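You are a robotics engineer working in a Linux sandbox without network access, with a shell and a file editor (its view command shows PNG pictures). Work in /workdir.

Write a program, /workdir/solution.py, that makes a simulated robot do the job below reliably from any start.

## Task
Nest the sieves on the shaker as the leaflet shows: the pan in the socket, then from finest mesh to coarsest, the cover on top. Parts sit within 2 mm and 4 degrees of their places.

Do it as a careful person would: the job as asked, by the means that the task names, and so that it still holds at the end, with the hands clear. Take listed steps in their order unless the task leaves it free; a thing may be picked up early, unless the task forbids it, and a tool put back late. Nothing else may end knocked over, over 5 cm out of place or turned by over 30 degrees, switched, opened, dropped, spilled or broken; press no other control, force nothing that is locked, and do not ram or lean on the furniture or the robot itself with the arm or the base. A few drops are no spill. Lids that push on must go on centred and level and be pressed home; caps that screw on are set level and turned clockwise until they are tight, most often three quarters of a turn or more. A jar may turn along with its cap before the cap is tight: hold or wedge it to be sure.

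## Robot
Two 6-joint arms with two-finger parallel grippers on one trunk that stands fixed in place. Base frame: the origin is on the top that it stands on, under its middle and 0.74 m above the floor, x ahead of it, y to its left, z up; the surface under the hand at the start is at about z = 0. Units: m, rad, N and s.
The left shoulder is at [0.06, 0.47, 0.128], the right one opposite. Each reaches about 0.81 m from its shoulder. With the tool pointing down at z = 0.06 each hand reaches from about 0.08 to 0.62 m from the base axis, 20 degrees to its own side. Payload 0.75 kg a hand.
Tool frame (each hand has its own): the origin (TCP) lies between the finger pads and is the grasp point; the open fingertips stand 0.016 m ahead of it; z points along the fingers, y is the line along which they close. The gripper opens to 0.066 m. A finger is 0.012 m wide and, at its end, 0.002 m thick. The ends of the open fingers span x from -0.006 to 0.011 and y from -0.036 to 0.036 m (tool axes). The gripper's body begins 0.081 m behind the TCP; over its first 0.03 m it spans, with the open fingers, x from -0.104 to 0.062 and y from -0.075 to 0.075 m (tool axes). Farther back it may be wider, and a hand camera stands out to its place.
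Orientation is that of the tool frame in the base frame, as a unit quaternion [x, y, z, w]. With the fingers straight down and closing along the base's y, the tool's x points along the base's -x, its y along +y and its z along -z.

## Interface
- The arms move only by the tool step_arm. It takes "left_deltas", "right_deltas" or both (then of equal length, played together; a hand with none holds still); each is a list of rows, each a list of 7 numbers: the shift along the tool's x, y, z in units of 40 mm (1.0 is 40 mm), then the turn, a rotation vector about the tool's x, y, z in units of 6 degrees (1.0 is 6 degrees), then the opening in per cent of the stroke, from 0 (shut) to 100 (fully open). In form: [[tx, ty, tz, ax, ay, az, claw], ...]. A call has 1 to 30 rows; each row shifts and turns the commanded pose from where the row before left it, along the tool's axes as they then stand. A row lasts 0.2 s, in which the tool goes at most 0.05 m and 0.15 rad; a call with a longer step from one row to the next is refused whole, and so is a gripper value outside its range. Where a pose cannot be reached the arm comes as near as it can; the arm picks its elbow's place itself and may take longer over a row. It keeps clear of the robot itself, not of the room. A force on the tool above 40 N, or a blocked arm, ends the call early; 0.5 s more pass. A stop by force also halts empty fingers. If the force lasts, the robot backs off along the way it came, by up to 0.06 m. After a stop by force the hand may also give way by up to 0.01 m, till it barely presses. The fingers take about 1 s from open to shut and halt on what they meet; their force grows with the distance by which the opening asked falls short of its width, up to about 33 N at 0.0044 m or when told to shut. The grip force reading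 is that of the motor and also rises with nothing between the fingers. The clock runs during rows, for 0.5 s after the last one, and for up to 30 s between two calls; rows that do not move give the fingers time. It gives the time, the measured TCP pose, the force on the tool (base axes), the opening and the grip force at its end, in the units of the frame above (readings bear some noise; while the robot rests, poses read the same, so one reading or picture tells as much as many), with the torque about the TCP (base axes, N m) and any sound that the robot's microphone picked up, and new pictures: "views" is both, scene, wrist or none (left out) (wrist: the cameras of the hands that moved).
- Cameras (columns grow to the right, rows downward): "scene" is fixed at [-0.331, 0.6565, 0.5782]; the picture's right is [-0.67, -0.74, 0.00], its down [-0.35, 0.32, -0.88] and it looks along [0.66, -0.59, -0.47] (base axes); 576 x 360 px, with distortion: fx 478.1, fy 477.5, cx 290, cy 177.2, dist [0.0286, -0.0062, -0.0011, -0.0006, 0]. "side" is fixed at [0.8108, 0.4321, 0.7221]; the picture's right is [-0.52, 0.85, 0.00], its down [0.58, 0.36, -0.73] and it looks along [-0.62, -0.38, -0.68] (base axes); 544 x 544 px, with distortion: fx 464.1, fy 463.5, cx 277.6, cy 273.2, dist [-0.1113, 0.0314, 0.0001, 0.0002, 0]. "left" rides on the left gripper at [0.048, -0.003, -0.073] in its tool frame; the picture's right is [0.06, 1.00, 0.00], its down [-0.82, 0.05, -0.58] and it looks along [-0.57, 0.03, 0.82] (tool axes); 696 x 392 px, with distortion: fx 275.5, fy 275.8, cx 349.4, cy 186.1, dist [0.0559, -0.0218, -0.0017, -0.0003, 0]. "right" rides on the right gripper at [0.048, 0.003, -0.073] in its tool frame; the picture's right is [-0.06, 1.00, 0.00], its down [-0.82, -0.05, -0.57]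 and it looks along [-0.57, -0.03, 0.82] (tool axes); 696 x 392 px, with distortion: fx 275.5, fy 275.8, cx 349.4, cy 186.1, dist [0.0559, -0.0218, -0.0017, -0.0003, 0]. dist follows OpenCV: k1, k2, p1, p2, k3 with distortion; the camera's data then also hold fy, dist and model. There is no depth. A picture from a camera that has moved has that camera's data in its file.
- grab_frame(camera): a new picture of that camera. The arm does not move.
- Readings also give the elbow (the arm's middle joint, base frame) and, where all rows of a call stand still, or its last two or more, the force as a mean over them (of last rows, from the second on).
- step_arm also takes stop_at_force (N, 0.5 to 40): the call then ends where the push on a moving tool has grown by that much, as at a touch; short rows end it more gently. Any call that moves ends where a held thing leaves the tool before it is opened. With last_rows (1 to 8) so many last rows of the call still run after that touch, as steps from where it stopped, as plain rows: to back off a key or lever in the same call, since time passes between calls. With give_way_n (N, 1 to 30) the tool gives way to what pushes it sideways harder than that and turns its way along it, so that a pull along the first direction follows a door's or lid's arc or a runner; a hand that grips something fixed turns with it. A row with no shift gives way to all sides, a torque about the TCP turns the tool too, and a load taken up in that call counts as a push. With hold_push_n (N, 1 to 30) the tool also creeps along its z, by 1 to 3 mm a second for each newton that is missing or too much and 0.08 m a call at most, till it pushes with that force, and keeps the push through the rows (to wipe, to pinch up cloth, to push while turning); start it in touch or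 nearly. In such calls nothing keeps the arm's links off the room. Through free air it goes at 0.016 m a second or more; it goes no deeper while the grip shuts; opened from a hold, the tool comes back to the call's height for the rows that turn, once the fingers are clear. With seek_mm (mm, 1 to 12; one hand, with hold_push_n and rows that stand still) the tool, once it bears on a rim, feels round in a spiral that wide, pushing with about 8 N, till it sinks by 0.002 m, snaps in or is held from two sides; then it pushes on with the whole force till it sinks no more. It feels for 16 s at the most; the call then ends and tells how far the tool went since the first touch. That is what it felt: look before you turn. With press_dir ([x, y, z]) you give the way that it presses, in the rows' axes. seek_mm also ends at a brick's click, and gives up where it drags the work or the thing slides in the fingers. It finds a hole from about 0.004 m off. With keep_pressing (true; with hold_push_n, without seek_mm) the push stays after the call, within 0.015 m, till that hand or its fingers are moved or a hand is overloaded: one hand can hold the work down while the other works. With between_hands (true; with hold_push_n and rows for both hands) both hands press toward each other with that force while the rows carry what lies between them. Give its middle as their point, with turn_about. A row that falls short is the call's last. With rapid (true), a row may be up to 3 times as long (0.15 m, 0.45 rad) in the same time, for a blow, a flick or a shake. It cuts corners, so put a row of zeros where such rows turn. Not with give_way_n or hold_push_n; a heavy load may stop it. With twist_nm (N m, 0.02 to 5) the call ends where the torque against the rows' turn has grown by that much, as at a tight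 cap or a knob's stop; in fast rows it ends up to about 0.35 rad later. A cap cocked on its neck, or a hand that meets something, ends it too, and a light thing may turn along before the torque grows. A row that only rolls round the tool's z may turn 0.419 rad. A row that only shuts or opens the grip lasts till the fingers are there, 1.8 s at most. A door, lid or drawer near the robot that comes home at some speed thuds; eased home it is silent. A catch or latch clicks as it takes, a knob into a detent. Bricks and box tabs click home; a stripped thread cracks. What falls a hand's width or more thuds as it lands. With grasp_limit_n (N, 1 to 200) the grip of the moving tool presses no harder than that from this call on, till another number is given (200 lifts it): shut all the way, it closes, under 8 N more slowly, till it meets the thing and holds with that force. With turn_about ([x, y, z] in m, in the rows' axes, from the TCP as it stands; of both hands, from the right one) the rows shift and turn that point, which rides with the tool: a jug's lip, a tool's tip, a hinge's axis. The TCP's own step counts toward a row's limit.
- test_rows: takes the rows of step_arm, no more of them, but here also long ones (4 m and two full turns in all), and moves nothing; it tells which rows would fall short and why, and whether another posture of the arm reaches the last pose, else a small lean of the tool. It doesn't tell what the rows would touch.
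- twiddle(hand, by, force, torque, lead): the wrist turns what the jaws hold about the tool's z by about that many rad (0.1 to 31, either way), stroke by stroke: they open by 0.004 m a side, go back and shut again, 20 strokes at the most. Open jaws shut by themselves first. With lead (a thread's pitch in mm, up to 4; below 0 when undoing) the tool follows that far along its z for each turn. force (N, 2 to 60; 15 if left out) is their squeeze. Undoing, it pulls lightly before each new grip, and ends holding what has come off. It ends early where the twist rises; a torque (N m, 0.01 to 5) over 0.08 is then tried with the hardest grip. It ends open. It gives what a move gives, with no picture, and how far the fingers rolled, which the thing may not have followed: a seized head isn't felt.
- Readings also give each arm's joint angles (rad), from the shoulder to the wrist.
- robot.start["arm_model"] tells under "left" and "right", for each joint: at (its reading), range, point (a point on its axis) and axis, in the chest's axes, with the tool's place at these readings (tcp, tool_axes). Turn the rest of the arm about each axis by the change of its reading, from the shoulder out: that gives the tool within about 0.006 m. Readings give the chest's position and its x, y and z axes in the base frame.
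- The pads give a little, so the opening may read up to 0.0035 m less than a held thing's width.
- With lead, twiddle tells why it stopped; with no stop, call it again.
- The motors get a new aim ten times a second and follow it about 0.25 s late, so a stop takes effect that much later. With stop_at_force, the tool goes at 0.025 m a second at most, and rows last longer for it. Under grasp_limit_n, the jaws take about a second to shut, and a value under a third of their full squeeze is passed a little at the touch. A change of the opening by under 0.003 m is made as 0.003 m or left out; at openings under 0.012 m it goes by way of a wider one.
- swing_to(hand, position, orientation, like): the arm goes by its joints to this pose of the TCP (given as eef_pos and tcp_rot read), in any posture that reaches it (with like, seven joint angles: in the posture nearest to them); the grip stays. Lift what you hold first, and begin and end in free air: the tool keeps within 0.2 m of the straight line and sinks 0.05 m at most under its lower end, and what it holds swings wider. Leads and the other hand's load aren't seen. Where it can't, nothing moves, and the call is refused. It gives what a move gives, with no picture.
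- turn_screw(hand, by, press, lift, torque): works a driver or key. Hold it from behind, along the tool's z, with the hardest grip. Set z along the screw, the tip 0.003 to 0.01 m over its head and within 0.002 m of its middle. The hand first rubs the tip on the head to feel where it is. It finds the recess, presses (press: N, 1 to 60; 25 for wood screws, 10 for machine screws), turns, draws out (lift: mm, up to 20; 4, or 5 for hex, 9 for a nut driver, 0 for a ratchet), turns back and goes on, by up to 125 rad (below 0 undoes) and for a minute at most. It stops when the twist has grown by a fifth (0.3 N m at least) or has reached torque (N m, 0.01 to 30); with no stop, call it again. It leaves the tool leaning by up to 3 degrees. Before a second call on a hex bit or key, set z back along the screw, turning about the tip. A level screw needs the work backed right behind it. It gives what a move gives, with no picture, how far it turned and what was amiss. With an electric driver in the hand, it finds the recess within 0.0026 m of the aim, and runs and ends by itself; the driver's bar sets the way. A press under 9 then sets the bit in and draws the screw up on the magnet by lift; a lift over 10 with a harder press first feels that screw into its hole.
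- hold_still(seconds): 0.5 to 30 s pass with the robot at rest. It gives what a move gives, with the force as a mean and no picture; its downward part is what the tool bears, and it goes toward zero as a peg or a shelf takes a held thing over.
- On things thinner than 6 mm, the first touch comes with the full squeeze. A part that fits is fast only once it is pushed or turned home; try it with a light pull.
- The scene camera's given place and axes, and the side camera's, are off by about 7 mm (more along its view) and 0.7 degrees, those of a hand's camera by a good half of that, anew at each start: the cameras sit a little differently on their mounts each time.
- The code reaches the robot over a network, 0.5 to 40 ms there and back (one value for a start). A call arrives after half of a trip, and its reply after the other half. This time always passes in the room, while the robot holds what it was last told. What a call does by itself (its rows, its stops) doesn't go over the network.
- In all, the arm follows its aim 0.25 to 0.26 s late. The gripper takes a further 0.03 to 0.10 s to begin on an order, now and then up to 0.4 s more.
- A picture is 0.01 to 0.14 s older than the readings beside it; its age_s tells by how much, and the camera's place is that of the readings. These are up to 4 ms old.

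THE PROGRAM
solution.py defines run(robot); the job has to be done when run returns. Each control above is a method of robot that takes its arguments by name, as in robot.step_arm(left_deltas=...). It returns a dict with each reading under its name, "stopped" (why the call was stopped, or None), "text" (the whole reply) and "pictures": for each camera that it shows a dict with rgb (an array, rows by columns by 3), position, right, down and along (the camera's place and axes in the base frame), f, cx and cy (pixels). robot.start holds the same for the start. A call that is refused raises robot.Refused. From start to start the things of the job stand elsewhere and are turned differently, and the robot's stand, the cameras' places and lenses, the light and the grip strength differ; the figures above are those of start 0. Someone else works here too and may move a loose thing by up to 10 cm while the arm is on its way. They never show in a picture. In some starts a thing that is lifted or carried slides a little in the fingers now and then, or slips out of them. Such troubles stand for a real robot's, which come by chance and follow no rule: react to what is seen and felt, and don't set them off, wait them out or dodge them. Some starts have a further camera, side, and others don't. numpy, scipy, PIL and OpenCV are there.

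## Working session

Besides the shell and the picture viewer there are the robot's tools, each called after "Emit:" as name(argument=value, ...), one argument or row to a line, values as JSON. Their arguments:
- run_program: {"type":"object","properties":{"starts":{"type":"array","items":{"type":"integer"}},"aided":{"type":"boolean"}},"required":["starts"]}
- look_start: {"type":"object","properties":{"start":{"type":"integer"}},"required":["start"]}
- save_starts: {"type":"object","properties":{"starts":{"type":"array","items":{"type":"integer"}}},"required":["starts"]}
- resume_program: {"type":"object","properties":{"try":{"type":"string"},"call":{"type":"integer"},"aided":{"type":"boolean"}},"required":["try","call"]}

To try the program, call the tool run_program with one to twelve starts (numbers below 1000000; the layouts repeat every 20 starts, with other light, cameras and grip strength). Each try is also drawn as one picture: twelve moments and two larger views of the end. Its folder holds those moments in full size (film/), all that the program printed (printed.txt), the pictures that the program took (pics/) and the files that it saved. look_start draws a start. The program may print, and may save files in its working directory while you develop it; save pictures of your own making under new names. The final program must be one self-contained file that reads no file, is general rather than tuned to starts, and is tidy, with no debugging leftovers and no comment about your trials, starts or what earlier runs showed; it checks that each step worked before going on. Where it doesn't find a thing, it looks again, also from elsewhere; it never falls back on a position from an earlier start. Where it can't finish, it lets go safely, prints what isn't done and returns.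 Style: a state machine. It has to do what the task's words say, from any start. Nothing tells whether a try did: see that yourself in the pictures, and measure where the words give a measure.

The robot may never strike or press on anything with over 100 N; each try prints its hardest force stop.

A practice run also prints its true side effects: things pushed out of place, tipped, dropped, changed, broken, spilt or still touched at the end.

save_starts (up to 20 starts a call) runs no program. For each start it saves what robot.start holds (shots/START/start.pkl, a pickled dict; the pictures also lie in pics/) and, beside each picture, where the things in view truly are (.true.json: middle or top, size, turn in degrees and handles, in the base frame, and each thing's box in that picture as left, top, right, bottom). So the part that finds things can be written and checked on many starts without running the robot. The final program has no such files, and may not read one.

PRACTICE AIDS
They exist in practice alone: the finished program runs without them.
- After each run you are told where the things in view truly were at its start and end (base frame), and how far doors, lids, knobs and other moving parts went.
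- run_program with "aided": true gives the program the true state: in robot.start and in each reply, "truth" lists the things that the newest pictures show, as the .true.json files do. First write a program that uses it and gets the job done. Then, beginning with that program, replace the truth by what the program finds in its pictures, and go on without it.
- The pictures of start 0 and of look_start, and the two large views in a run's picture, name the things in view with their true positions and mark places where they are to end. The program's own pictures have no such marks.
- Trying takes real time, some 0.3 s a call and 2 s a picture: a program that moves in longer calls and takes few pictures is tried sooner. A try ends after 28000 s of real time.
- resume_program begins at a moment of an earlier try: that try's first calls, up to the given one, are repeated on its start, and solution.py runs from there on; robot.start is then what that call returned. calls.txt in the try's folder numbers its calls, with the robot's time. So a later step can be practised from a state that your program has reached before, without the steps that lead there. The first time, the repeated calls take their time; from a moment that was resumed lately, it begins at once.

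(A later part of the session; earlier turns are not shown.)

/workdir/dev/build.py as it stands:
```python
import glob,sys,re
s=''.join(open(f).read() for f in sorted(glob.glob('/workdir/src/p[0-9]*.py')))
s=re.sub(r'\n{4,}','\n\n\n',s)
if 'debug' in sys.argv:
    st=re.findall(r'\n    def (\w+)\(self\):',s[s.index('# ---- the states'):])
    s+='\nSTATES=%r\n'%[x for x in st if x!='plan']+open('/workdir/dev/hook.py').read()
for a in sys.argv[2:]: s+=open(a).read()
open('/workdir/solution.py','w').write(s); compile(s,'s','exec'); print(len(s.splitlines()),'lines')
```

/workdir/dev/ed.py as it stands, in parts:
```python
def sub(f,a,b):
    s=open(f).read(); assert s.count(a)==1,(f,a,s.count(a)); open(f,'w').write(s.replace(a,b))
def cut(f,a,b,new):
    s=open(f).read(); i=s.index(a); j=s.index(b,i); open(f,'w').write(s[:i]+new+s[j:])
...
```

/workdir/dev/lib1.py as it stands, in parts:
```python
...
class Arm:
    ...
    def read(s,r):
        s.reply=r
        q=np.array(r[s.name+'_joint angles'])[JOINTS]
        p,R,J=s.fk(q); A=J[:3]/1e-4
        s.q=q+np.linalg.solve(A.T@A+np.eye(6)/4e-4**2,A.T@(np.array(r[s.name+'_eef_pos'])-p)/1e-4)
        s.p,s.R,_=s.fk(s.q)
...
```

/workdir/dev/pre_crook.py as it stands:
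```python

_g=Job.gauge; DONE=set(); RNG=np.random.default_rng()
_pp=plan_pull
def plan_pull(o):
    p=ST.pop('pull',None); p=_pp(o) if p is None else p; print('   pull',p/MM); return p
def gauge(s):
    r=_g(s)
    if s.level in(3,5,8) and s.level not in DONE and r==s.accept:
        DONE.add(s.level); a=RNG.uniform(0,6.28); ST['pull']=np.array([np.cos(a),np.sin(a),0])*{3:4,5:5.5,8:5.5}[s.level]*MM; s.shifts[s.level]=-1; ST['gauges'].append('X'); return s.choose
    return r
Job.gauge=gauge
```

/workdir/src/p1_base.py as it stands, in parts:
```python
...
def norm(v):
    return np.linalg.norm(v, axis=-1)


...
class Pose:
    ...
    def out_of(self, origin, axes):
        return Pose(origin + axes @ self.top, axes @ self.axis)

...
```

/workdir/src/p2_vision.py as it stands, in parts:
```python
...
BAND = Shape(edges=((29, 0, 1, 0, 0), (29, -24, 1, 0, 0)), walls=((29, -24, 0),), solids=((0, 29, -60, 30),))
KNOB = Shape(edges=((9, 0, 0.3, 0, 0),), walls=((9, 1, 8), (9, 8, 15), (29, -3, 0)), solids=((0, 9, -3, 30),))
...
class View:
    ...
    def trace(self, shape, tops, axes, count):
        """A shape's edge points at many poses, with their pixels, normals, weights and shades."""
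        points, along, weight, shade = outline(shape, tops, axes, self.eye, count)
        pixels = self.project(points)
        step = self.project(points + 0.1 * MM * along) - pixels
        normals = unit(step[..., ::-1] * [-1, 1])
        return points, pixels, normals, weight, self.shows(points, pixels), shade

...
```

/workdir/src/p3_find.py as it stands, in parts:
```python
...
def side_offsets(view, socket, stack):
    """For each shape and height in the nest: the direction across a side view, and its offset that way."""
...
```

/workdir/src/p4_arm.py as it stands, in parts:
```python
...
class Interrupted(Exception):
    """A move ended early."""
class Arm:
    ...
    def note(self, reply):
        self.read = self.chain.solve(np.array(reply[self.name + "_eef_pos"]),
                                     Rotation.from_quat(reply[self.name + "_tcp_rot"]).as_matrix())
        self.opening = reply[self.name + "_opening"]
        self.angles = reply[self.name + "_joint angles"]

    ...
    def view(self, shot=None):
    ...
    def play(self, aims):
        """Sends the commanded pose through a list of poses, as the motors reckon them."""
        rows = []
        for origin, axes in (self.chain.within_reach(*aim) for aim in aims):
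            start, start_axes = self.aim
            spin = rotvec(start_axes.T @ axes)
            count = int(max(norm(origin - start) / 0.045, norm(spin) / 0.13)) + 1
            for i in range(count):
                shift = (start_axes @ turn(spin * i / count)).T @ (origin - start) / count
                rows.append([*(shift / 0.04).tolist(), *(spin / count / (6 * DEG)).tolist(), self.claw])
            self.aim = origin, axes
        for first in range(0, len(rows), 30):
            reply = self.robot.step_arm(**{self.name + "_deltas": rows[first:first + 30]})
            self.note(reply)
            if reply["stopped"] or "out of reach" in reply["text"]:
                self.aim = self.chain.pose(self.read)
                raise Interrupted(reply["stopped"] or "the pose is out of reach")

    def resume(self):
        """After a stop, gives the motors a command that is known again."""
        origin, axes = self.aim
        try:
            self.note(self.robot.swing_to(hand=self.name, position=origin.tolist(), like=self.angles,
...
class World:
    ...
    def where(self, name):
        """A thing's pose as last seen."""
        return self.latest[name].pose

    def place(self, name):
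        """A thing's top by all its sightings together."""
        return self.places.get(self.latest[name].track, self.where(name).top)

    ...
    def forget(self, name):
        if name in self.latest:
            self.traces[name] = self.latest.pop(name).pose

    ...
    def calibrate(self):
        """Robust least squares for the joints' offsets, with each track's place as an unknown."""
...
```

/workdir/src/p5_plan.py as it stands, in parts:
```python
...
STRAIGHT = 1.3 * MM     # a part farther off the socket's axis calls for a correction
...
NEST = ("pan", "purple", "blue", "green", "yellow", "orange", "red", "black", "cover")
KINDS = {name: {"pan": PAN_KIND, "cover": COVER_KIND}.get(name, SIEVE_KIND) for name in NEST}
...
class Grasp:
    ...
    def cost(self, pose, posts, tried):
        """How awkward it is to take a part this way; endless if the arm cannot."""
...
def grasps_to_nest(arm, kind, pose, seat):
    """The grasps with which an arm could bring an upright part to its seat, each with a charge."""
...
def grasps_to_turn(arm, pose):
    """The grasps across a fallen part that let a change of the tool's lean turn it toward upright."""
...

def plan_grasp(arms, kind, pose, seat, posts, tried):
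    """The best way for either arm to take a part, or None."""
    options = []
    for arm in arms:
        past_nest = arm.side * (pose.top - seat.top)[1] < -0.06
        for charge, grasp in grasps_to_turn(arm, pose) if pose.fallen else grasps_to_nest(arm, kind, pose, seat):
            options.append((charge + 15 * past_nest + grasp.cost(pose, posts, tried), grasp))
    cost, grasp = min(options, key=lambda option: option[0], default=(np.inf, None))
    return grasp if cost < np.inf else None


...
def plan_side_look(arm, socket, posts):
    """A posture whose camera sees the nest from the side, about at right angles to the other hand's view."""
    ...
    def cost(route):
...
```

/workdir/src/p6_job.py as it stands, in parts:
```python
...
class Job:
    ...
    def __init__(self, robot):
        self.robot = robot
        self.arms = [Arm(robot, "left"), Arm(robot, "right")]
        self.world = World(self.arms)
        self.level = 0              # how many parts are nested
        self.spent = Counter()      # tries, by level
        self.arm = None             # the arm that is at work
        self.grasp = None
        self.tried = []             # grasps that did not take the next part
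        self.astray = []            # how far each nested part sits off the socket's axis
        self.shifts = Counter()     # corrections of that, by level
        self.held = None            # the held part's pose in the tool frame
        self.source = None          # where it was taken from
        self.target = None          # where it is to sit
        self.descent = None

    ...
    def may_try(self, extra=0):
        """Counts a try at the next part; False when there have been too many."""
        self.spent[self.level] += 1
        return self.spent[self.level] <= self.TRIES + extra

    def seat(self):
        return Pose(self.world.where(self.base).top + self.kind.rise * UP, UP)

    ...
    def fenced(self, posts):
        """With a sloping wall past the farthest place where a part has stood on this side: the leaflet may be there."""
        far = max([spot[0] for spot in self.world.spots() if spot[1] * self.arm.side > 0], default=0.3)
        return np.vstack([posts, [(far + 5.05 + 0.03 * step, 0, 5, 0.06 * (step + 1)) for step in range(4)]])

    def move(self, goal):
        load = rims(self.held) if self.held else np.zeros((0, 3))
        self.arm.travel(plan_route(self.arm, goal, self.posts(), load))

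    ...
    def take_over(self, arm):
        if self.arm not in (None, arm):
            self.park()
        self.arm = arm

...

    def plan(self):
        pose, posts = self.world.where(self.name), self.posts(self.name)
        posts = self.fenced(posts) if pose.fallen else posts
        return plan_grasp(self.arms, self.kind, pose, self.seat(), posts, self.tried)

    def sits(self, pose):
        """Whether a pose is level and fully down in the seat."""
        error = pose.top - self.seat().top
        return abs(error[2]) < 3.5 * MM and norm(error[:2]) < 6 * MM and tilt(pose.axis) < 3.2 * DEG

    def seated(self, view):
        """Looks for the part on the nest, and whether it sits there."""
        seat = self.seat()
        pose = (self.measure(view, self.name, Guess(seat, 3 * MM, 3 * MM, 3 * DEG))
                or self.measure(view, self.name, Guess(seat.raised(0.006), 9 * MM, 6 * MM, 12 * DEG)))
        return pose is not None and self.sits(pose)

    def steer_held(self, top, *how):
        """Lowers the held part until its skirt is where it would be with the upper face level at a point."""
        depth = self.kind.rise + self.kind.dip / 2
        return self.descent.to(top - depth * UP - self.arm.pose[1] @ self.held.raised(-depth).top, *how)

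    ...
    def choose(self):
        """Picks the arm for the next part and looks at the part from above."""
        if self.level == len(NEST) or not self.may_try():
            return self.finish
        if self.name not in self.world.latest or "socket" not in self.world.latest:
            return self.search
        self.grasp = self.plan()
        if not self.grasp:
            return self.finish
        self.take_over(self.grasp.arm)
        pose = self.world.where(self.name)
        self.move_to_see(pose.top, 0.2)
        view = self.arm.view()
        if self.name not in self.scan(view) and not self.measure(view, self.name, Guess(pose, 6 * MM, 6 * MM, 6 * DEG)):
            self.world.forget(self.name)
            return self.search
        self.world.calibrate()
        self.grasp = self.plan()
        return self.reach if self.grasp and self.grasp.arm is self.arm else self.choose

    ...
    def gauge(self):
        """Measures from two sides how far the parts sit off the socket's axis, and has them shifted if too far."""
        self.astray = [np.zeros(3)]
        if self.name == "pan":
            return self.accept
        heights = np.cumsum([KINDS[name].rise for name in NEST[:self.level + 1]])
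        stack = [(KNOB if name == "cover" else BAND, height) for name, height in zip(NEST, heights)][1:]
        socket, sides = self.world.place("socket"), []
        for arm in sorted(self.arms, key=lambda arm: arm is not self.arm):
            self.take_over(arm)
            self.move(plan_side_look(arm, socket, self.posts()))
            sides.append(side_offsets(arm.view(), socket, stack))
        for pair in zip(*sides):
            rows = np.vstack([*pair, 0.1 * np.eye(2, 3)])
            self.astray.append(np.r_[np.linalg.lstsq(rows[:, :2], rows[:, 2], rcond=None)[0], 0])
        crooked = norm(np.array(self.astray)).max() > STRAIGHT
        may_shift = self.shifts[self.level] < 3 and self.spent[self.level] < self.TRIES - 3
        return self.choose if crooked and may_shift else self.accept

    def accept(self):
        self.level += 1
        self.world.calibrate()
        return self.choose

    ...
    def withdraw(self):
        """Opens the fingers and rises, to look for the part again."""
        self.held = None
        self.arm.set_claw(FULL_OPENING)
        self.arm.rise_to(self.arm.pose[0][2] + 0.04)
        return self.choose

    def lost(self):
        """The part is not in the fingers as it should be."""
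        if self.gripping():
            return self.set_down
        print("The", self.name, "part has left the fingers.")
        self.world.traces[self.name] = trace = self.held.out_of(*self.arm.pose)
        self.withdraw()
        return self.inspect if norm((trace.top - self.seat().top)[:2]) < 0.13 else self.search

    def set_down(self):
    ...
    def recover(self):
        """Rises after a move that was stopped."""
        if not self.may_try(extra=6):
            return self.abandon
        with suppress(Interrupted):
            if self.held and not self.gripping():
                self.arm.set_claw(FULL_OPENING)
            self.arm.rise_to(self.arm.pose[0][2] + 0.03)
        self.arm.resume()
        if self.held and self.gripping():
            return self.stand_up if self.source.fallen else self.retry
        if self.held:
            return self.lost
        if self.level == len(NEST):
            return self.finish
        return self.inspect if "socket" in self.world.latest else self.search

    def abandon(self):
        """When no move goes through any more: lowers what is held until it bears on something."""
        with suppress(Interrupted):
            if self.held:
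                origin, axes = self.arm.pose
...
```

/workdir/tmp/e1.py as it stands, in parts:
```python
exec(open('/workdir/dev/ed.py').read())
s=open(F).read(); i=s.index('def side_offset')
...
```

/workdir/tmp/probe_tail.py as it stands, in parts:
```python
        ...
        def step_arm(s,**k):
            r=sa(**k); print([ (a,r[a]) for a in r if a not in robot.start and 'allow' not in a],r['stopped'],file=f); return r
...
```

```bash
cd /workdir && cat src/p2_vision.py src/p3_find.py
```

```text
# ---------------------------------------------------------------- the parts

@dataclass(frozen=True)
class Shape:
    """A turned part, in mm; heights count from its upper face."""
    edges: tuple    # radius, height, weight, shade on the near side and on the far side (1: brighter inside)
    walls: tuple    # radius, lower end, upper end
    solids: tuple   # inner radius, outer radius, lower end, upper end
    blurred: tuple = (0, 0)     # the angles from the near side between which its edges run into each other


SIEVE = Shape(edges=((29, 0, 1, 1, 0), (27, 0, 0.6, 0, -1), (22.4, -22.4, 0.6, 1, 1), (29, -24, 0.8, 0, 0)),
              walls=((29, -24, 0),),
              solids=((27, 29, -24, 0),))
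PAN = Shape(edges=((29, 0, 1, 1, 1), (27, 0, 0.6, -1, -1), (26, -29.2, 0.4, 0, 0), (29, -30.3, 0.5, 0, 0)),
            walls=((29, -30.3, 0),),
            solids=((27, 29, -30.3, 0),))
COVER = Shape(edges=((29, 0, 1, 1, 0), (8, 17, 0.8, 1, 0), (9, 0, 1, -1, -1)),
              walls=((9, 0, 16),),
              solids=((0, 29, -3, 0), (0, 9, 0, 16)))
SOCKET = Shape(edges=((36, 0, 1, 1, 0), (31, 0, 1, -1, -1), (29.5, -1.6, 0.5, 1, -1), (36, -12, 0.8, -1, -1),
                      (54.8, -12, 0.8, 1, -1)),
               walls=(),
               solids=((29.5, 36, -12, -1.6), (31, 36, -1.6, 0)))

# On its side or upside down: a sieve with its skirt, and the pan.
FALLEN_SIEVE = Shape(edges=((29, 0, 1, 0, 0), (27, 0, 0.5, 0, 0), (22.4, -22.4, 0.6, 0, 0), (29, -24, 0.7, 0, 0),
                            (22.3, -24.2, 0.6, 0, 0), (24.2, -31, 0.7, 0, 0), (22.4, -31, 0.8, 0, 0)),
                     walls=((29, -24, 0), (25.4, -29, -24)),
                     solids=((27, 29, -24, 0), (22.4, 24.2, -31, -24), (0, 27, -24, -22.4)))
FALLEN_PAN = Shape(edges=((29, 0, 1, 0, 0), (27, 0, 0.6, 0, 0), (26, -29.2, 0.4, 0, 0), (29, -31, 1, 0, 0)),
                   walls=((29, -31, 0),),
                   solids=((27, 29, -31, 0), (0, 27, -31, -29.2)))

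# Seen from the side: the socket with the nest in it, a sieve in the nest, and the cover on it.
FOOT = Shape(edges=((36, 0, 1, 1, 0), (31, 0, 1, -1, -1), (36, -12, 0.8, -1, -1), (54.8, -12, 1, 1, -1)),
             walls=(),
             solids=((0, 36, -12, 0), (0, 29.5, 0, 190)),
             blurred=(57 * DEG, 97 * DEG))
BAND = Shape(edges=((29, 0, 1, 0, 0), (29, -24, 1, 0, 0)), walls=((29, -24, 0),), solids=((0, 29, -60, 30),))
KNOB = Shape(edges=((9, 0, 0.3, 0, 0),), walls=((9, 1, 8), (9, 8, 15), (29, -3, 0)), solids=((0, 9, -3, 30),))

# The edges of one open finger in the tool frame (mm): back of the pad, tip, outer flank.
FINGER_EDGES = (((-1.4, 33, 15), (-10.5, 33, -40), 16),
                ((-0.5, 33, 16), (7.5, 33, 16), 6),
                ((10.1, 35, 13), (20.5, 48, -30), 16))
FINGER_OUTLINE = ((-13, 33, -55), (-1.3, 33, 16), (9.4, 34, 16), (20.5, 48, -30), (26, 62, -45), (28, 75, -55))
FULL_OPENING = 66 * MM


def hidden(solids, points, eye):
    """Which points the solids hide from the eye, all in the part's own frame (mm)."""
    ray = eye - points
    rise = np.where(np.abs(ray[..., 2]) < 1e-6, 1e-6, ray[..., 2])
    a = np.maximum(ray[..., 0] ** 2 + ray[..., 1] ** 2, 1e-9)
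    b = points[..., 0] * ray[..., 0] + points[..., 1] * ray[..., 1]
    c = points[..., 0] ** 2 + points[..., 1] ** 2
    result = np.zeros(a.shape, bool)
    for inner, outer, low, high in solids:
        ends = (low + 0.1 - points[..., 2]) / rise, (high - 0.1 - points[..., 2]) / rise
        first, last = np.maximum(np.minimum(*ends), 0), np.minimum(np.maximum(*ends), 1)
        nearest = np.clip(-b / a, first, last)
        least, most = (a * nearest + 2 * b) * nearest + c, np.maximum(
            (a * first + 2 * b) * first, (a * last + 2 * b) * last) + c
        result |= (last > first) & (least < (outer - 0.05) ** 2) & (most > (inner + 0.05) ** 2)
    return result


def local_frames(tops, axes, eye):
    """For each pose a frame (rows x, y, z) whose x points to the eye's side, and the eye in it."""
    offset = eye - tops
    height = (offset * axes).sum(-1, keepdims=True)
    toward = unit(offset - height * axes + 1e-9 * np.cross(axes, [0.6, 0.8, 0.0]))
    frames = np.stack([toward, np.cross(axes, toward), axes], -2)
    return frames, np.einsum("...ij,...j->...i", frames, offset) / MM


def outline(shape, tops, axes, eye, count):
    """Points along a shape's edges at many poses: place, direction, weight (0 if hidden), shade."""
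    frames, eyes = local_frames(tops, axes, eye)
    points, along, weight, shade = [], [], [], []
    for radius, height, worth, near, far in shape.edges:
        angle = np.linspace(0, 2 * np.pi, int(count * min(1, radius / 16)), endpoint=False) + 0.03
        ring = np.stack([np.cos(angle), np.sin(angle), 0 * angle], -1)
        points.append(np.broadcast_to(radius * ring + height * UP, (len(tops),) + ring.shape))
        along.append(np.cross(UP, ring))
        # Seen edge-on, a circle's two halves fall on one line, which bears out little.
        roundness = np.abs(eyes[:, 2:] - height) / norm(eyes)[:, None]
        sharp = (ring[:, 0] >= np.cos(shape.blurred[0])) | (ring[:, 0] <= np.cos(shape.blurred[1]))
        weight.append(worth * np.clip(roundness / 0.2, 0.35, 1) * sharp)
        shade.append(np.where(ring[:, 0] * eyes[:, :1] > radius, near, far))
    for radius, low, high in shape.walls:
        heights = np.linspace(low, high, count // 8 + 2)[1:-1]
        cosine = np.minimum(radius / np.maximum(eyes[:, :1], 1e-6), 1)
        for side in (-1, 1):
            points.append(np.stack(np.broadcast_arrays(
                radius * cosine, side * radius * np.sqrt(1 - cosine ** 2), heights), -1))
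            along.append(np.tile(UP, (len(heights), 1)))
            weight.append(np.repeat(cosine < 0.9, len(heights), 1))
            shade.append(np.zeros((len(tops), len(heights))))
    points = np.concatenate(points, 1)
    weight = np.concatenate(weight, 1) * ~hidden(shape.solids, points, eyes[:, None])
    return tops[:, None] + MM * points @ frames, np.concatenate(along) @ frames, weight, np.concatenate(shade, 1)


# ---------------------------------------------------------------- pictures

BLEED = 0.32    # px by which a blurred edge at full contrast shifts toward its dark side


def sample(image, pixels, how=cv2.INTER_LINEAR):
    grid = np.ascontiguousarray(pixels, np.float32).reshape(len(pixels), -1, 2)
    values = cv2.remap(image, grid, None, how, borderMode=cv2.BORDER_REPLICATE)
    return values.reshape(pixels.shape[:-1] + image.shape[2:])


def edge_field(image, blur):
    """How strong an edge each pixel holds, with twice its normal's angle as a vector."""
    smooth = cv2.GaussianBlur(image, (0, 0), blur)
    level = cv2.GaussianBlur(image.mean(2), (0, 0), 3 * blur) + 40
    gx, gy = (cv2.Sobel(smooth, cv2.CV_32F, *order) * (blur / 8) for order in ((1, 0), (0, 1)))
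    twice = np.dstack([(gx * gx - gy * gy).mean(2), 2 * (gx * gy).mean(2)])
    return cv2.GaussianBlur(twice / (norm(twice) + (0.03 * level) ** 2)[..., None], (0, 0), 0.7 * blur)


class View:
    """A hand camera's picture, with the camera's place in the base frame."""

    def __init__(self, picture, shift=0.0):
        self.image = cv2.GaussianBlur(picture["rgb"].astype(np.float32), (0, 0), 0.5)
        self.eye = np.array(picture["position"]) + shift
        self.axes = Rotation.from_matrix([picture[k] for k in ("right", "down", "along")]).as_matrix()
        self.focal = np.array([picture["f"], picture.get("fy", picture["f"])])
        self.centre = np.array([picture["cx"], picture["cy"]])
        self.lens = np.array(picture.get("dist", np.zeros(5)), float)
        self.clear = np.zeros(self.image.shape[:2], np.uint8)
        self.clear[2:-2, 2:-2] = 1
        self.screens = []
        self.fields = {}

    def project(self, points):
        seen = (points - self.eye) @ self.axes.T
        depth = np.maximum(seen[..., 2], 1e-3)
        x, y = np.clip(seen[..., 0] / depth, -1.7, 1.7), np.clip(seen[..., 1] / depth, -1.0, 1.0)
        k1, k2, p1, p2, k3 = self.lens
        r2 = x * x + y * y
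        gain = 1 + r2 * (k1 + r2 * (k2 + r2 * k3))
        bent = np.stack([x * gain + 2 * p1 * x * y + p2 * (r2 + 2 * x * x),
                         y * gain + 2 * p2 * x * y + p1 * (r2 + 2 * y * y)], -1)
        return bent * self.focal + self.centre

    def scale(self, point):
        """Pixels to the millimetre at a point."""
        return self.focal[0] * MM / max((point - self.eye) @ self.axes[2], 0.03)

    def mask_fingers(self, origin, axes, opening):
        """Leaves out what lies behind the fingers."""
        corners = np.array(FINGER_OUTLINE) * MM - [0, (FULL_OPENING - opening) / 2, 0]
        height, width = self.clear.shape
        for side in (-1, 1):
            rim = self.project(origin + corners * [1, side, 1] @ axes.T)
            rim = np.vstack([rim, [width * (0.5 + side), 2 * height], [rim[0, 0], 2 * height]]).astype(np.int32)
            cv2.fillPoly(self.clear, [rim], 0)
            cv2.polylines(self.clear, [rim], True, 0, 4)

    def shows(self, points, pixels):
        shown = sample(self.clear, pixels, cv2.INTER_NEAREST) > 0
        for solids, pose in self.screens:
            frame, eye = local_frames(pose.top, pose.axis, self.eye)
            shown &= ~hidden(solids, (points - pose.top) @ frame.T / MM, eye)
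        return shown

    def trace(self, shape, tops, axes, count):
        """A shape's edge points at many poses, with their pixels, normals, weights and shades."""
        points, along, weight, shade = outline(shape, tops, axes, self.eye, count)
        pixels = self.project(points)
        step = self.project(points + 0.1 * MM * along) - pixels
        normals = unit(step[..., ::-1] * [-1, 1])
        return points, pixels, normals, weight, self.shows(points, pixels), shade

    def rough_score(self, shape, tops, axes, blur):
        if blur not in self.fields:
            self.fields[blur] = edge_field(self.image, blur)
        _, pixels, normals, weight, shown, _ = self.trace(shape, tops, axes, 24)
        found, (x, y) = sample(self.fields[blur], pixels), np.moveaxis(normals, -1, 0)
        match = found[..., 0] * (x * x - y * y) + found[..., 1] * 2 * x * y
        return (weight * shown * match).sum(1) / ((weight * shown).sum(1) + 0.1 * weight.sum(1))

    def edges_near(self, pixels, normals, shade, reach):
        """The offsets (px) along each normal at which edges lie, and how clear each is (0 to 1)."""
        offsets = np.arange(-reach - 1.5, reach + 1.6, 0.5)
        sideways = np.array([-2.4, -1.2, 0, 1.2, 2.4])[:, None] * (normals[:, None, None, ::-1] * [-1, 1])
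        strip = pixels[:, None, None] + offsets[:, None, None] * normals[:, None, None] + sideways
        profile = sample(self.image, strip, cv2.INTER_CUBIC).mean(2)
        slope, level = profile[:, 3:-1] - profile[:, 1:-3], profile.mean(2) + 1
        size = norm(slope) / np.sqrt(3)
        before, at, after = size[:, :-2], size[:, 1:-1], size[:, 2:]
        peak = (at > before) & (at >= after) & (shade[:, None] * slope[:, 1:-1].sum(2) <= 0)
        where = offsets[3:-3] + 0.25 * (before - after) / np.minimum(before - 2 * at + after, -1e-6) * peak
        bleed = BLEED * (level[:, 6:] - level[:, :-6]) / (level[:, 6:] + level[:, :-6])
        faint = 0.03 * (level[:, 3:-3] + 40)
        return where + bleed, peak * at ** 2 / (at ** 2 + faint ** 2)


# ---------------------------------------------------------------- fitting a shape

@dataclass(frozen=True)
class Guess:
    """An expected pose, and how far it may be off across its axis, along it (m) and in tilt."""
    pose: Pose
    across: float
    along: float
    tilt: float

    def basis(self):
        first = unit(np.cross(self.pose.axis, [0.3, 0.95, 0.01]))
        return np.array([first, np.cross(self.pose.axis, first), self.pose.axis])

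    def poses(self, errors):
        """Tops and axes for errors given in units of the doubt."""
        basis = self.basis()
        tops = self.pose.top + errors[:, :3] * [self.across, self.across, self.along] @ basis
        return tops, unit(self.pose.axis + self.tilt * errors[:, 3:] @ basis[:2])


@dataclass(frozen=True)
class Fit:
    pose: Pose
    match: float     # share of the edges in view that the picture bears out
    shown: float     # share of the edges that are in view
    worth: float     # match, less a charge for straying from the guess
    error: np.ndarray


def refine(view, shape, guess, error, widths, count=48):
    """Draws the shape's edges onto the picture's, with a capture width (px) that narrows."""
    probes = np.vstack([np.zeros(5), 1e-3 * np.eye(5)])
    for width in widths:
        tops, axes = guess.poses(error + probes)
        points, pixels, normals, weight, shown, shade = view.trace(shape, tops[:1], axes[:1], count)
        use = (weight[0] > 0) & shown[0]
        share = weight[0, use].sum() / weight.sum()
        if use.sum() < 12:
            return Fit(Pose(tops[0], axes[0]), 0.0, share, -1.0, error)
        points, pixels, normals, weight = points[0, use], pixels[0, use], normals[0, use], weight[0, use]
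        moved = tops[1:, None] + points - tops[0] + np.cross(np.cross(axes[0], axes[1:])[:, None], points - tops[0])
        slopes = ((view.project(moved) - pixels) * normals).sum(2).T / 1e-3
        inward = np.sign(((pixels - view.project(tops[0] + ((points - tops[0]) @ axes[0])[:, None] * axes[0]))
                          * normals).sum(1))
        where, clear = view.edges_near(pixels, normals, shade[0, use] * inward, np.ceil(2.5 * width))
        step = np.zeros(5)
        for _ in range(3):
            pull = clear * np.exp(-0.5 * ((where - (slopes @ step)[:, None]) / width) ** 2)
            pull = pull * clear
            total = pull.sum(1)
            trust = 0.25 * weight * total / (total + 0.25) / width ** 2
            goal = (pull * where).sum(1) / np.maximum(total, 1e-9)
            step = np.linalg.solve((slopes.T * trust) @ slopes + np.eye(5), slopes.T @ (trust * goal) - error)
        error = error + step
    borne = (clear * np.exp(-0.5 * ((where - (slopes @ step)[:, None]) / 0.8) ** 2)).max(1)
    match = weight @ borne / (weight.sum() + 3)
    tops, axes = guess.poses(error[None])
    return Fit(Pose(tops[0], axes[0]), match, share, match - 0.005 * error @ error, error)


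def locate(view, shape, guess, rounds=2):
    """The best fit of a shape near a guess: random searches on blurred edges, then fine fits."""
    scale = view.scale(guess.pose.top)
    blur = 1.0 if scale < 1.3 else 1.6 if scale < 2.1 else 2.4
    grain = np.minimum([2 * MM / guess.across] * 2 + [3 * MM / guess.along] + [5 * DEG / guess.tilt] * 2, 0.6)
    random = np.random.default_rng(0)

    def best(errors, count):
        score = view.rough_score(shape, *guess.poses(errors), blur) - 0.005 * (errors ** 2).sum(1)
        return errors[np.argsort(-score)[:count]]

    fits = [refine(view, shape, guess, np.zeros(5), (1.4 * blur, 0.9 * blur, 0.9))]
    seeds = 1.2 * random.normal(size=(1200, 5))
    for _ in range(rounds):
        seeds = best(np.repeat(best(seeds, 16), 30, 0) + 0.7 * grain * random.normal(size=(480, 5)), 80)
        starts = []
        for seed in seeds:
            if len(starts) < 6 and all(norm((seed - other) / grain) > 1.5 for other in starts):
                starts.append(seed)
        fits += [refine(view, shape, guess, start, (1.4 * blur, 0.9 * blur, 0.9)) for start in starts]
        leader = max(fits, key=lambda fit: fit.worth).error
        seeds, blur = leader + grain * random.normal(size=(800, 5)), 1.0
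    return refine(view, shape, guess, leader, (0.8, 0.6, 0.6))


def camera_shift(shots):
    """How far a hand's camera truly sits from its stated place (tool axes), from its open fingers."""
    picture, origin, axes = shots[0]
    view = View(dict(picture, rgb=np.mean([shot[0]["rgb"] for shot in shots], 0)))
    view.eye, view.axes = axes.T @ (view.eye - origin), view.axes @ axes
    lines = [(np.multiply(a, [1, side, 1]) * MM, np.multiply(b, [1, side, 1]) * MM, count)
             for a, b, count in FINGER_EDGES for side in (-1, 1)]
    points = np.vstack([np.linspace(a, b, count) for a, b, count in lines])
    along = np.vstack([np.tile(unit(b - a), (count, 1)) for a, b, count in lines])
    normals = unit((view.project(points + 0.1 * MM * along) - view.project(points))[:, ::-1] * [-1, 1])
    twice = np.stack([normals[:, 0] ** 2 - normals[:, 1] ** 2, 2 * normals[:, 0] * normals[:, 1]], -1)
    grid = np.stack(np.meshgrid(np.arange(-10, 11), np.arange(-7, 8), np.arange(-14, 15)), -1).reshape(-1, 3) * MM
    found = sample(edge_field(view.image, 2.0), view.project(points - grid[:, None]))
    shift = grid[(found * twice).sum((1, 2)).argmax()]
    for width in (3.0, 2.0, 1.5, 1.5):
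        pixels = view.project(points - shift)
        slopes = ((view.project(points - shift - MM * np.eye(3)[:, None]) - pixels) * normals).sum(2).T
        where, clear = view.edges_near(pixels, normals, np.zeros(len(points)), 7)
        pull = clear ** 2 * np.exp(-0.5 * (where / width) ** 2)
        shift = shift + MM * np.linalg.solve((slopes.T * pull.sum(1)) @ slopes + 0.1 * np.eye(3),
                                             slopes.T @ (pull * where).sum(1))
    return shift


# ---------------------------------------------------------------- finding things

WORK_AREA = (-0.02, 0.60), (-0.60, 0.52)

# Each sieve's hue: the angle of (log red/green, log blue/green), in degrees.
HUES = {"purple": 75, "blue": 114, "green": -142, "yellow": -80, "orange": -29, "red": 1}


def table_grid(cell, height):
    xs, ys = (np.arange(low, high, cell) for low, high in WORK_AREA)
    return np.stack(np.broadcast_arrays(xs[None], ys[:, None], height), -1)


def round_spots(view, height, radii, count):
    """The places at a height where the picture shows most of a ring between two radii (mm)."""
    cell = 1.5 * MM
    grid = table_grid(cell, height)
    pixels = view.project(grid)
    shown = view.shows(grid, pixels) & (norm(grid - view.eye) < 0.55)
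    edges = edge_field(sample(cv2.GaussianBlur(view.image, (0, 0), 0.6), pixels), 1.0) * shown[..., None]
    span = np.arange(-radii[1] - 3, radii[1] + 3.1, cell / MM)
    dx, dy = np.meshgrid(span - span.mean(), span - span.mean())
    reach = np.maximum(np.hypot(dx, dy), 1)
    band = np.clip(np.minimum(reach - radii[0], radii[1] - reach) / 3 + 0.5, 0, 1)
    band /= band.sum() * reach ** 2
    score = sum(cv2.filter2D(edges[..., i], -1, kernel)
                for i, kernel in enumerate((band * (dx * dx - dy * dy), band * 2 * dx * dy)))
    peaks = (score == cv2.dilate(score, np.ones((19, 19)))) & (score > 0.1)
    return grid[peaks][np.argsort(-score[peaks])[:count]]


def tints(view, pose):
    """The median colours of a part's rim, of its inner wall and of the floor inside it."""
    frame, eye = local_frames(pose.top, pose.axis, view.eye)
    angle = np.linspace(0, 2 * np.pi, 40, endpoint=False)
    ring = np.stack([np.cos(angle), np.sin(angle), 0 * angle], -1)
    colours = []
    for circles in (((27.8, 0),), ((26, -5), (26, -10), (26, -15), (29.5, -3), (29.5, -20)),
                    ((10, -21.5), (15, -21.5), (19, -21.5))):
        local = np.vstack([radius * ring + height * UP for radius, height in circles])
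        points = pose.top + MM * local @ frame
        pixels = view.project(points)
        use = view.shows(points, pixels) & ~hidden(SIEVE.solids, local, eye)
        colours.append(np.median(sample(view.image, pixels)[use], 0) if use.sum() > 3 else np.full(3, np.nan))
    return colours


def identify(view, pose):
    """Which sieve, or the pan, a fitted ring is; its floor is grey and gives the white balance."""
    rim, wall, floor = (colour + 1 for colour in tints(view, pose))
    if np.isnan(rim + wall + floor).any() or np.ptp(np.log(floor)) > 0.2:
        return None
    red, green, blue = np.log(wall / floor)
    if np.hypot(red - green, blue - green) > 0.18:
        hue = np.arctan2(blue - green, red - green) / DEG
        gaps = {name: abs((hue - known + 180) % 360 - 180) for name, known in HUES.items()}
        name = min(gaps, key=gaps.get)
        return name if gaps[name] < 25 else None
    if wall.mean() < 0.5 * floor.mean() and rim.mean() < 0.85 * floor.mean():
        return "black"
    return "pan" if rim.mean() > 1.03 * floor.mean() else None


def is_cover(view, pose):
    """Whether a fitted disc is light grey with a darker knob."""
    frame, _ = local_frames(pose.top, pose.axis, view.eye)
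    spots = np.array([[0, 20, 0], [0, -20, 0], [20, 0, 0], [14, 14, 0], [14, -14, 0], [0, 0, 17]])
    colours = sample(view.image, view.project(pose.top + MM * spots @ frame)) + 1
    disc = np.median(colours[:5], 0)
    return np.ptp(np.log(disc)) < 0.2 and colours[5].mean() < 0.95 * disc.mean()


def sunk(pose):
    """Whether a sieve or the pan with this pose would reach well below the table."""
    return pose.raised(-0.0155).top[2] < 0.004


def looks_real(view, name, fit):
    """Whether a fit may start a new sighting: clear, steeply from above (unlike a print) and of the right colours."""
    ray = unit(view.eye - fit.pose.top)
    steep = tilt(ray) < 50 * DEG and ray @ fit.pose.axis > np.cos(53 * DEG) and not fit.pose.fallen
    if not steep or fit.shown < 0.55 or fit.match < {"cover": 0.68, "pan": 0.6, "black": 0.56}.get(name, 0.52):
        return False
    return is_cover(view, fit.pose) if name == "cover" else identify(view, fit.pose) == name


def bears_out(view, name, fit):
    """Whether a fit confirms a thing at the place where it is expected."""
    if norm(fit.error) > 3.3 or (name != "cover" and sunk(fit.pose)):
        return False
    if name == "socket":
        return fit.worth > 0.37
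    colour = identify(view, fit.pose)
    return fit.worth > (0.38 if name == "pan" else 0.5) and (colour == name or colour not in HUES)


def either_way_up(view, fit):
    """The fit of an upright sieve, unless that of one upside down is clearly better."""
    if fit.match > 0.72 and not sunk(fit.pose):
        return fit
    ray = view.eye - fit.pose.top
    skirt = fit.pose.top + ray * max(0.036 - fit.pose.top[2], 0) / ray[2]
    other = locate(view, FALLEN_SIEVE, Guess(Pose(skirt - 0.03 * UP, -UP), 4 * MM, 5 * MM, 10 * DEG))
    return other if other.match > fit.match + (-0.03 if sunk(fit.pose) else 0.07) else fit


def find_parts(view, wanted, heights):
    """The best fit for each wanted part in view whose top is near one of the heights."""
    found = {}
    for spot in np.vstack([round_spots(view, height, (21, 33), 12) for height in heights]):
        guess = Guess(Pose(spot, UP), 8 * MM, 12 * MM, 13 * DEG)
        fit = locate(view, SIEVE, guess, 1)
        name = identify(view, fit.pose)
        fits = {}
        if name in wanted and name != "pan" and fit.match > 0.45:
            fits[name] = max(fit, locate(view, SIEVE, replace(guess, pose=fit.pose)), key=lambda fit: fit.match)
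        if name not in HUES and fit.match > 0.3:
            if "pan" in wanted:
                fits["pan"] = locate(view, PAN, guess)
            if "cover" in wanted:
                fits["cover"] = locate(view, COVER, replace(guess, pose=guess.pose.raised(-0.018), tilt=8 * DEG))
        real = [name for name, fit in fits.items()
                if abs(fit.pose.top[2] - spot[2]) < 0.03 and looks_real(view, name, fit)]
        if real:
            name = max(real, key=lambda name: fits[name].worth)
            fit = fits[name] if name in ("pan", "cover") else either_way_up(view, fits[name])
            found[name] = max(fit, found.get(name, fit), key=lambda fit: fit.worth)
    return found


def has_colour(colours, name):
    """Which colours could be those of a part's outside, in any light."""
    red, green, blue = np.moveaxis(np.log(colours + 1), -1, 0)
    strength = np.hypot(red - green, blue - green)
    if name not in HUES:
        return strength < 0.2
    return (strength > 0.3) & (np.cos(np.arctan2(blue - green, red - green) - HUES[name] * DEG) > np.cos(32 * DEG))


def locate_fallen(view, name, shape, guess, likely):
    """Fits a fallen part near a guess, either way round but favouring a likely axis; None if it is not there."""
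    poses = guess.pose, Pose(guess.pose.raised(-0.031).top, -guess.pose.axis)
    fit = max((locate(view, shape, replace(guess, pose=pose)) for pose in poses),
              key=lambda fit: fit.match + 0.05 * fit.pose.axis @ likely - sunk(fit.pose))
    frame, eye = local_frames(fit.pose.top, fit.pose.axis, view.eye)
    local = np.array([(radius * np.cos(a), radius * np.sin(a), height) for a in np.linspace(-1.2, 1.2, 15)
                      for radius, height in ((29, -3), (29, -21), (27.7, -24), (24.2, -31))])
    local = local[~hidden(shape.solids, local, eye)]
    if fit.match < 0.52 or fit.shown < 0.55 or not fit.pose.fallen or len(local) < 8:
        return None
    colour = np.median(sample(view.image, view.project(fit.pose.top + MM * local @ frame)), 0)
    return fit if has_colour(colour, name) else None


def find_fallen(view, name, shape, posts, likely):
    """The best fit for a part that lies on its side or upside down on the table, away from all posts; or None."""
    def free(points):
        return points[(norm(points[:, None, :2] - posts[:, :2]) > posts[:, 2] + 0.008).all(1)]

    poses = [Pose(spot - 0.031 * UP, -UP) for spot in free(round_spots(view, 0.036, (21, 33), 12))[:3]]
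    grid = table_grid(6 * MM, 0.034).reshape(-1, 3)
    pixels = view.project(grid)
    tinted = sample(cv2.blur(has_colour(view.image, name).astype(np.float32), (21, 21)), pixels) > 0.2
    grid = free(grid[tinted & view.shows(grid, pixels) & (unit(view.eye - grid)[:, 2] > np.cos(45 * DEG))])
    axes = [np.array([np.cos(angle), np.sin(angle), 0]) for angle in np.arange(0, 360, 15) * DEG]
    if len(grid):
        scores = np.array([view.rough_score(shape, grid + 0.0155 * axis, 0 * grid + axis, 1.6) for axis in axes])
        for _ in range(5):
            way, spot = np.unravel_index(scores.argmax(), scores.shape)
            poses.append(Pose(grid[spot] + 0.0155 * axes[way], axes[way]))
            scores[:, norm(grid - grid[spot]) < 0.015] = -1
    fits = [locate_fallen(view, name, shape, Guess(pose, 6 * MM, 6 * MM, 8 * DEG), likely) for pose in poses]
    return max((fit for fit in fits if fit and fit.match > 0.58 and fit.shown > 0.8),
               key=lambda fit: fit.worth + 0.05 * fit.pose.axis @ likely, default=None)


def find_socket(view):
    guesses = [Guess(Pose(spot, UP), 8 * MM, 10 * MM, 3 * DEG) for spot in round_spots(view, 0.082, (28, 38), 4)]
    fits = [locate(view, SOCKET, guess) for guess in guesses]
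    return max((fit for fit in fits if fit.match > 0.42 and fit.shown > 0.6), key=lambda fit: fit.worth, default=None)


def locate_rim(view, shape, top):
    """Corrects the top of a level, half hidden rim; it keeps its height unless another fits clearly better."""
    kept, freed = (locate(view, shape, Guess(Pose(top, UP), across * MM, along * MM, 0.3 * DEG))
                   for across, along in ((1.5, 0.3), (2.5, 2)))
    fit = freed if freed.match > kept.match + 0.06 else kept
    return fit.pose.top if fit.match > 0.42 else top


def side_offsets(view, socket, stack):
    """For each shape and height in the nest: the direction across a side view, and its offset that way."""
    guess = Guess(Pose(socket, UP), 4 * MM, 4 * MM, 1.5 * DEG)
    foot = refine(view, FOOT, guess, np.zeros(5), (4, 3, 2, 1.4, 0.9), 144)
    foot = refine(view, FOOT, Guess(foot.pose, 2 * MM, MM, 2 * DEG), np.zeros(5), (1.4, 0.9, 0.6, 0.6), 144)
    rows = []
    for shape, height in stack:
        place = foot.pose.raised(height)
        part = refine(view, shape, Guess(place, 2 * MM, MM, 0.01 * DEG), np.zeros(5), (3, 2, 1.4, 0.9, 0.6, 0.6))
        across = unit(np.cross(place.axis, place.top - view.eye))
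        rows.append(np.r_[across[:2], (part.pose.top - place.top) @ across] * (min(foot.match, part.match) > 0.4))
    return rows
```

```bash
cd /workdir && python3 - <<'E'
exec(open('dev/ed.py').read())
sub(P,'''def plan_grasp(arms, kind, pose, seat, posts, tried):
    """The best way for either arm to take a part, or None."""
    options = []
    for arm in arms:
        past_nest = arm.side * (pose.top - seat.top)[1] < -0.06
        for charge, grasp in grasps_to_turn(arm, pose) if pose.fallen else grasps_to_nest(arm, kind, pose, seat):
            options.append((charge + 15 * past_nest + grasp.cost(pose, posts, tried), grasp))''',
'''def plan_grasp(handicaps, kind, pose, seat, posts, tried):
    """The best way to take a part, given a handicap for each arm; or None."""
    options = []
    for arm, handicap in handicaps.items():
        past_nest = arm.side * (pose.top - seat.top)[1] < -0.06
        for charge, grasp in grasps_to_turn(arm, pose) if pose.fallen else grasps_to_nest(arm, kind, pose, seat):
            options.append((handicap + charge + 15 * past_nest + grasp.cost(pose, posts, tried), grasp))''')
sub(J,'''    def plan(self):
        pose, posts = self.world.where(self.name), self.posts(self.name)
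        posts = self.fenced(posts) if pose.fallen else posts
        return plan_grasp(self.arms, self.kind, pose, self.seat(), posts, self.tried)
''','''    def plan(self, loyalty=0.0):
        """The best grasp for the next part, with so much of a charge for changing arms."""
        pose, posts = self.world.where(self.name), self.posts(self.name)
        posts = self.fenced(posts) if pose.fallen else posts
        handicaps = {arm: loyalty * (arm is not self.arm) for arm in self.arms}
        return plan_grasp(handicaps, self.kind, pose, self.seat(), posts, self.tried)
''')
sub(J,'''    def seated(self, view):''','''    def nested(self):
        """Whether the part has been seated and gauged, and was last seen still sitting there."""
        return len(self.astray) > self.level and self.name in self.world.latest and self.sits(self.world.where(self.name))

    def seated(self, view):''')
sub(J,'''        if self.level == len(NEST) or not self.may_try():
            return self.finish
        if self.name not in self.world.latest or "socket" not in self.world.latest:
            return self.search
        self.grasp = self.plan()
        if not self.grasp:
            return self.finish
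''','''        if self.level == len(NEST):
            return self.finish
        if self.name not in self.world.latest or "socket" not in self.world.latest:
            return self.search
        self.grasp = self.plan()
        if not self.grasp or not self.may_try():
            return self.accept if self.nested() else self.finish
''')
sub(J,'''        self.grasp = self.plan()
        return self.reach if''','''        self.grasp = self.plan(loyalty=2.0 * self.spent[self.level])
        return self.reach if''')
sub(J,'''        self.tried = []
        self.world.forget(self.name)
        if self.source.fallen:
            return self.stand_up
        return self.shift if len(self.astray) > self.level and self.sits(self.source) else self.lift
''','''        self.tried, nested = [], self.nested()
        self.world.forget(self.name)
        if nested:
            return self.shift
        return self.stand_up if self.source.fallen else self.lift
''')
sub(J,'''        return len(self.astray) > self.level and self.name in self.world.latest and self.sits(self.world.where(self.name))
''','''        return len(self.astray) > self.level and self.sits(self.world.where(self.name))
''')
E
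python3 dev/build.py debug dev/pre_crook.py; grep -n "astray" src/p6_job.py
```

```text
1758 lines
19:        self.astray = []            # how far each nested part sits off the socket's axis
150:        return len(self.astray) > self.level and self.sits(self.world.where(self.name))
298:        self.target = Pose(self.source.top - self.astray[self.level], UP)
299:        pull = plan_pull(self.astray[:self.level + 1])
346:        upright = -self.astray[self.level - 1] if self.level else np.zeros(3)
373:        self.astray = [np.zeros(3)]
385:            self.astray.append(np.r_[np.linalg.lstsq(rows[:, :2], rows[:, 2], rcond=None)[0], 0])
386:        crooked = norm(np.array(self.astray)).max() > STRAIGHT
474:        for name, offset in zip(NEST[:self.level], self.astray):
```

```bash
cd /workdir && python3 - <<'E'
exec(open('dev/ed.py').read())
cut(J,'''        self.astray = [np.zeros(3)]
        if self.name == "pan":''','''    def accept(self):''','''        heights = np.cumsum([KINDS[name].rise for name in NEST[:self.level + 1]])
        stack = [(KNOB if name == "cover" else BAND, height) for name, height in zip(NEST, heights)][1:]
        socket, sides = self.world.place("socket"), []
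        for arm in sorted(self.arms, key=lambda arm: arm is not self.arm) if stack else ():
            self.take_over(arm)
            self.move(plan_side_look(arm, socket, self.posts()))
            sides.append(side_offsets(arm.view(), socket, stack))
        self.astray = [np.zeros(3)] + [crossing(pair) for pair in zip(*sides)]
        crooked = norm(np.array(self.astray)).max() > STRAIGHT
        may_shift = self.shifts[self.level] < 3 and self.spent[self.level] < self.TRIES - 3
        return self.choose if crooked and may_shift else self.accept

''')
open(F,'a').write('''

def crossing(sides):
    """The level offset that agrees with those in side views, each given as a direction and a length."""
    rows = np.vstack([*sides, 0.1 * np.eye(2, 3)])
    return np.r_[np.linalg.lstsq(rows[:, :2], rows[:, 2], rcond=None)[0], 0]
''')
sub(J,'''    def steer_held(self, top, *how):''','''    def look_for_it(self):
        """The state that looks for a part that has gone from where it was last seen."""
        by_nest = norm((self.world.traces[self.name].top - self.seat().top)[:2]) < 0.13
        return self.inspect if by_nest else self.search

    def steer_held(self, top, *how):''')
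sub(J,'''            self.world.forget(self.name)
            return self.search
        self.world.calibrate()''','''            self.world.forget(self.name)
            return self.look_for_it()
        self.world.calibrate()''')
sub(J,'''        self.world.traces[self.name] = trace = self.held.out_of(*self.arm.pose)
        self.withdraw()
        return self.inspect if norm((trace.top - self.seat().top)[:2]) < 0.13 else self.search
''','''        self.world.traces[self.name] = self.held.out_of(*self.arm.pose)
        self.withdraw()
        return self.look_for_it()
''')
sub(A,'''            reply = self.robot.step_arm(**{self.name + "_deltas": rows[first:first + 30]})
            self.note(reply)
            if reply["stopped"] or "out of reach" in reply["text"]:
                self.aim = self.chain.pose(self.read)
                raise Interrupted(reply["stopped"] or "the pose is out of reach")
''','''            try:
                reply = self.robot.step_arm(**{self.name + "_deltas": rows[first:first + 30]})
                self.note(reply)
                trouble = reply["stopped"] or ("out of reach" in reply["text"] and "the pose is out of reach")
            except self.robot.Refused as refusal:
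                trouble = f"refused ({refusal})"
            if trouble:
                self.aim = self.chain.pose(self.read)
                raise Interrupted(trouble)
''')
E
tail -12 src/p3_find.py; python3 dev/build.py debug dev/pre_crook.py
```

```text
    for shape, height in stack:
        place = foot.pose.raised(height)
        part = refine(view, shape, Guess(place, 2 * MM, MM, 0.01 * DEG), np.zeros(5), (3, 2, 1.4, 0.9, 0.6, 0.6))
        across = unit(np.cross(place.axis, place.top - view.eye))
        rows.append(np.r_[across[:2], (part.pose.top - place.top) @ across] * (min(foot.match, part.match) > 0.4))
    return rows


def crossing(sides):
    """The level offset that agrees with those in side views, each given as a direction and a length."""
    rows = np.vstack([*sides, 0.1 * np.eye(2, 3)])
    return np.r_[np.linalg.lstsq(rows[:, :2], rows[:, 2], rcond=None)[0], 0]
1768 lines
```

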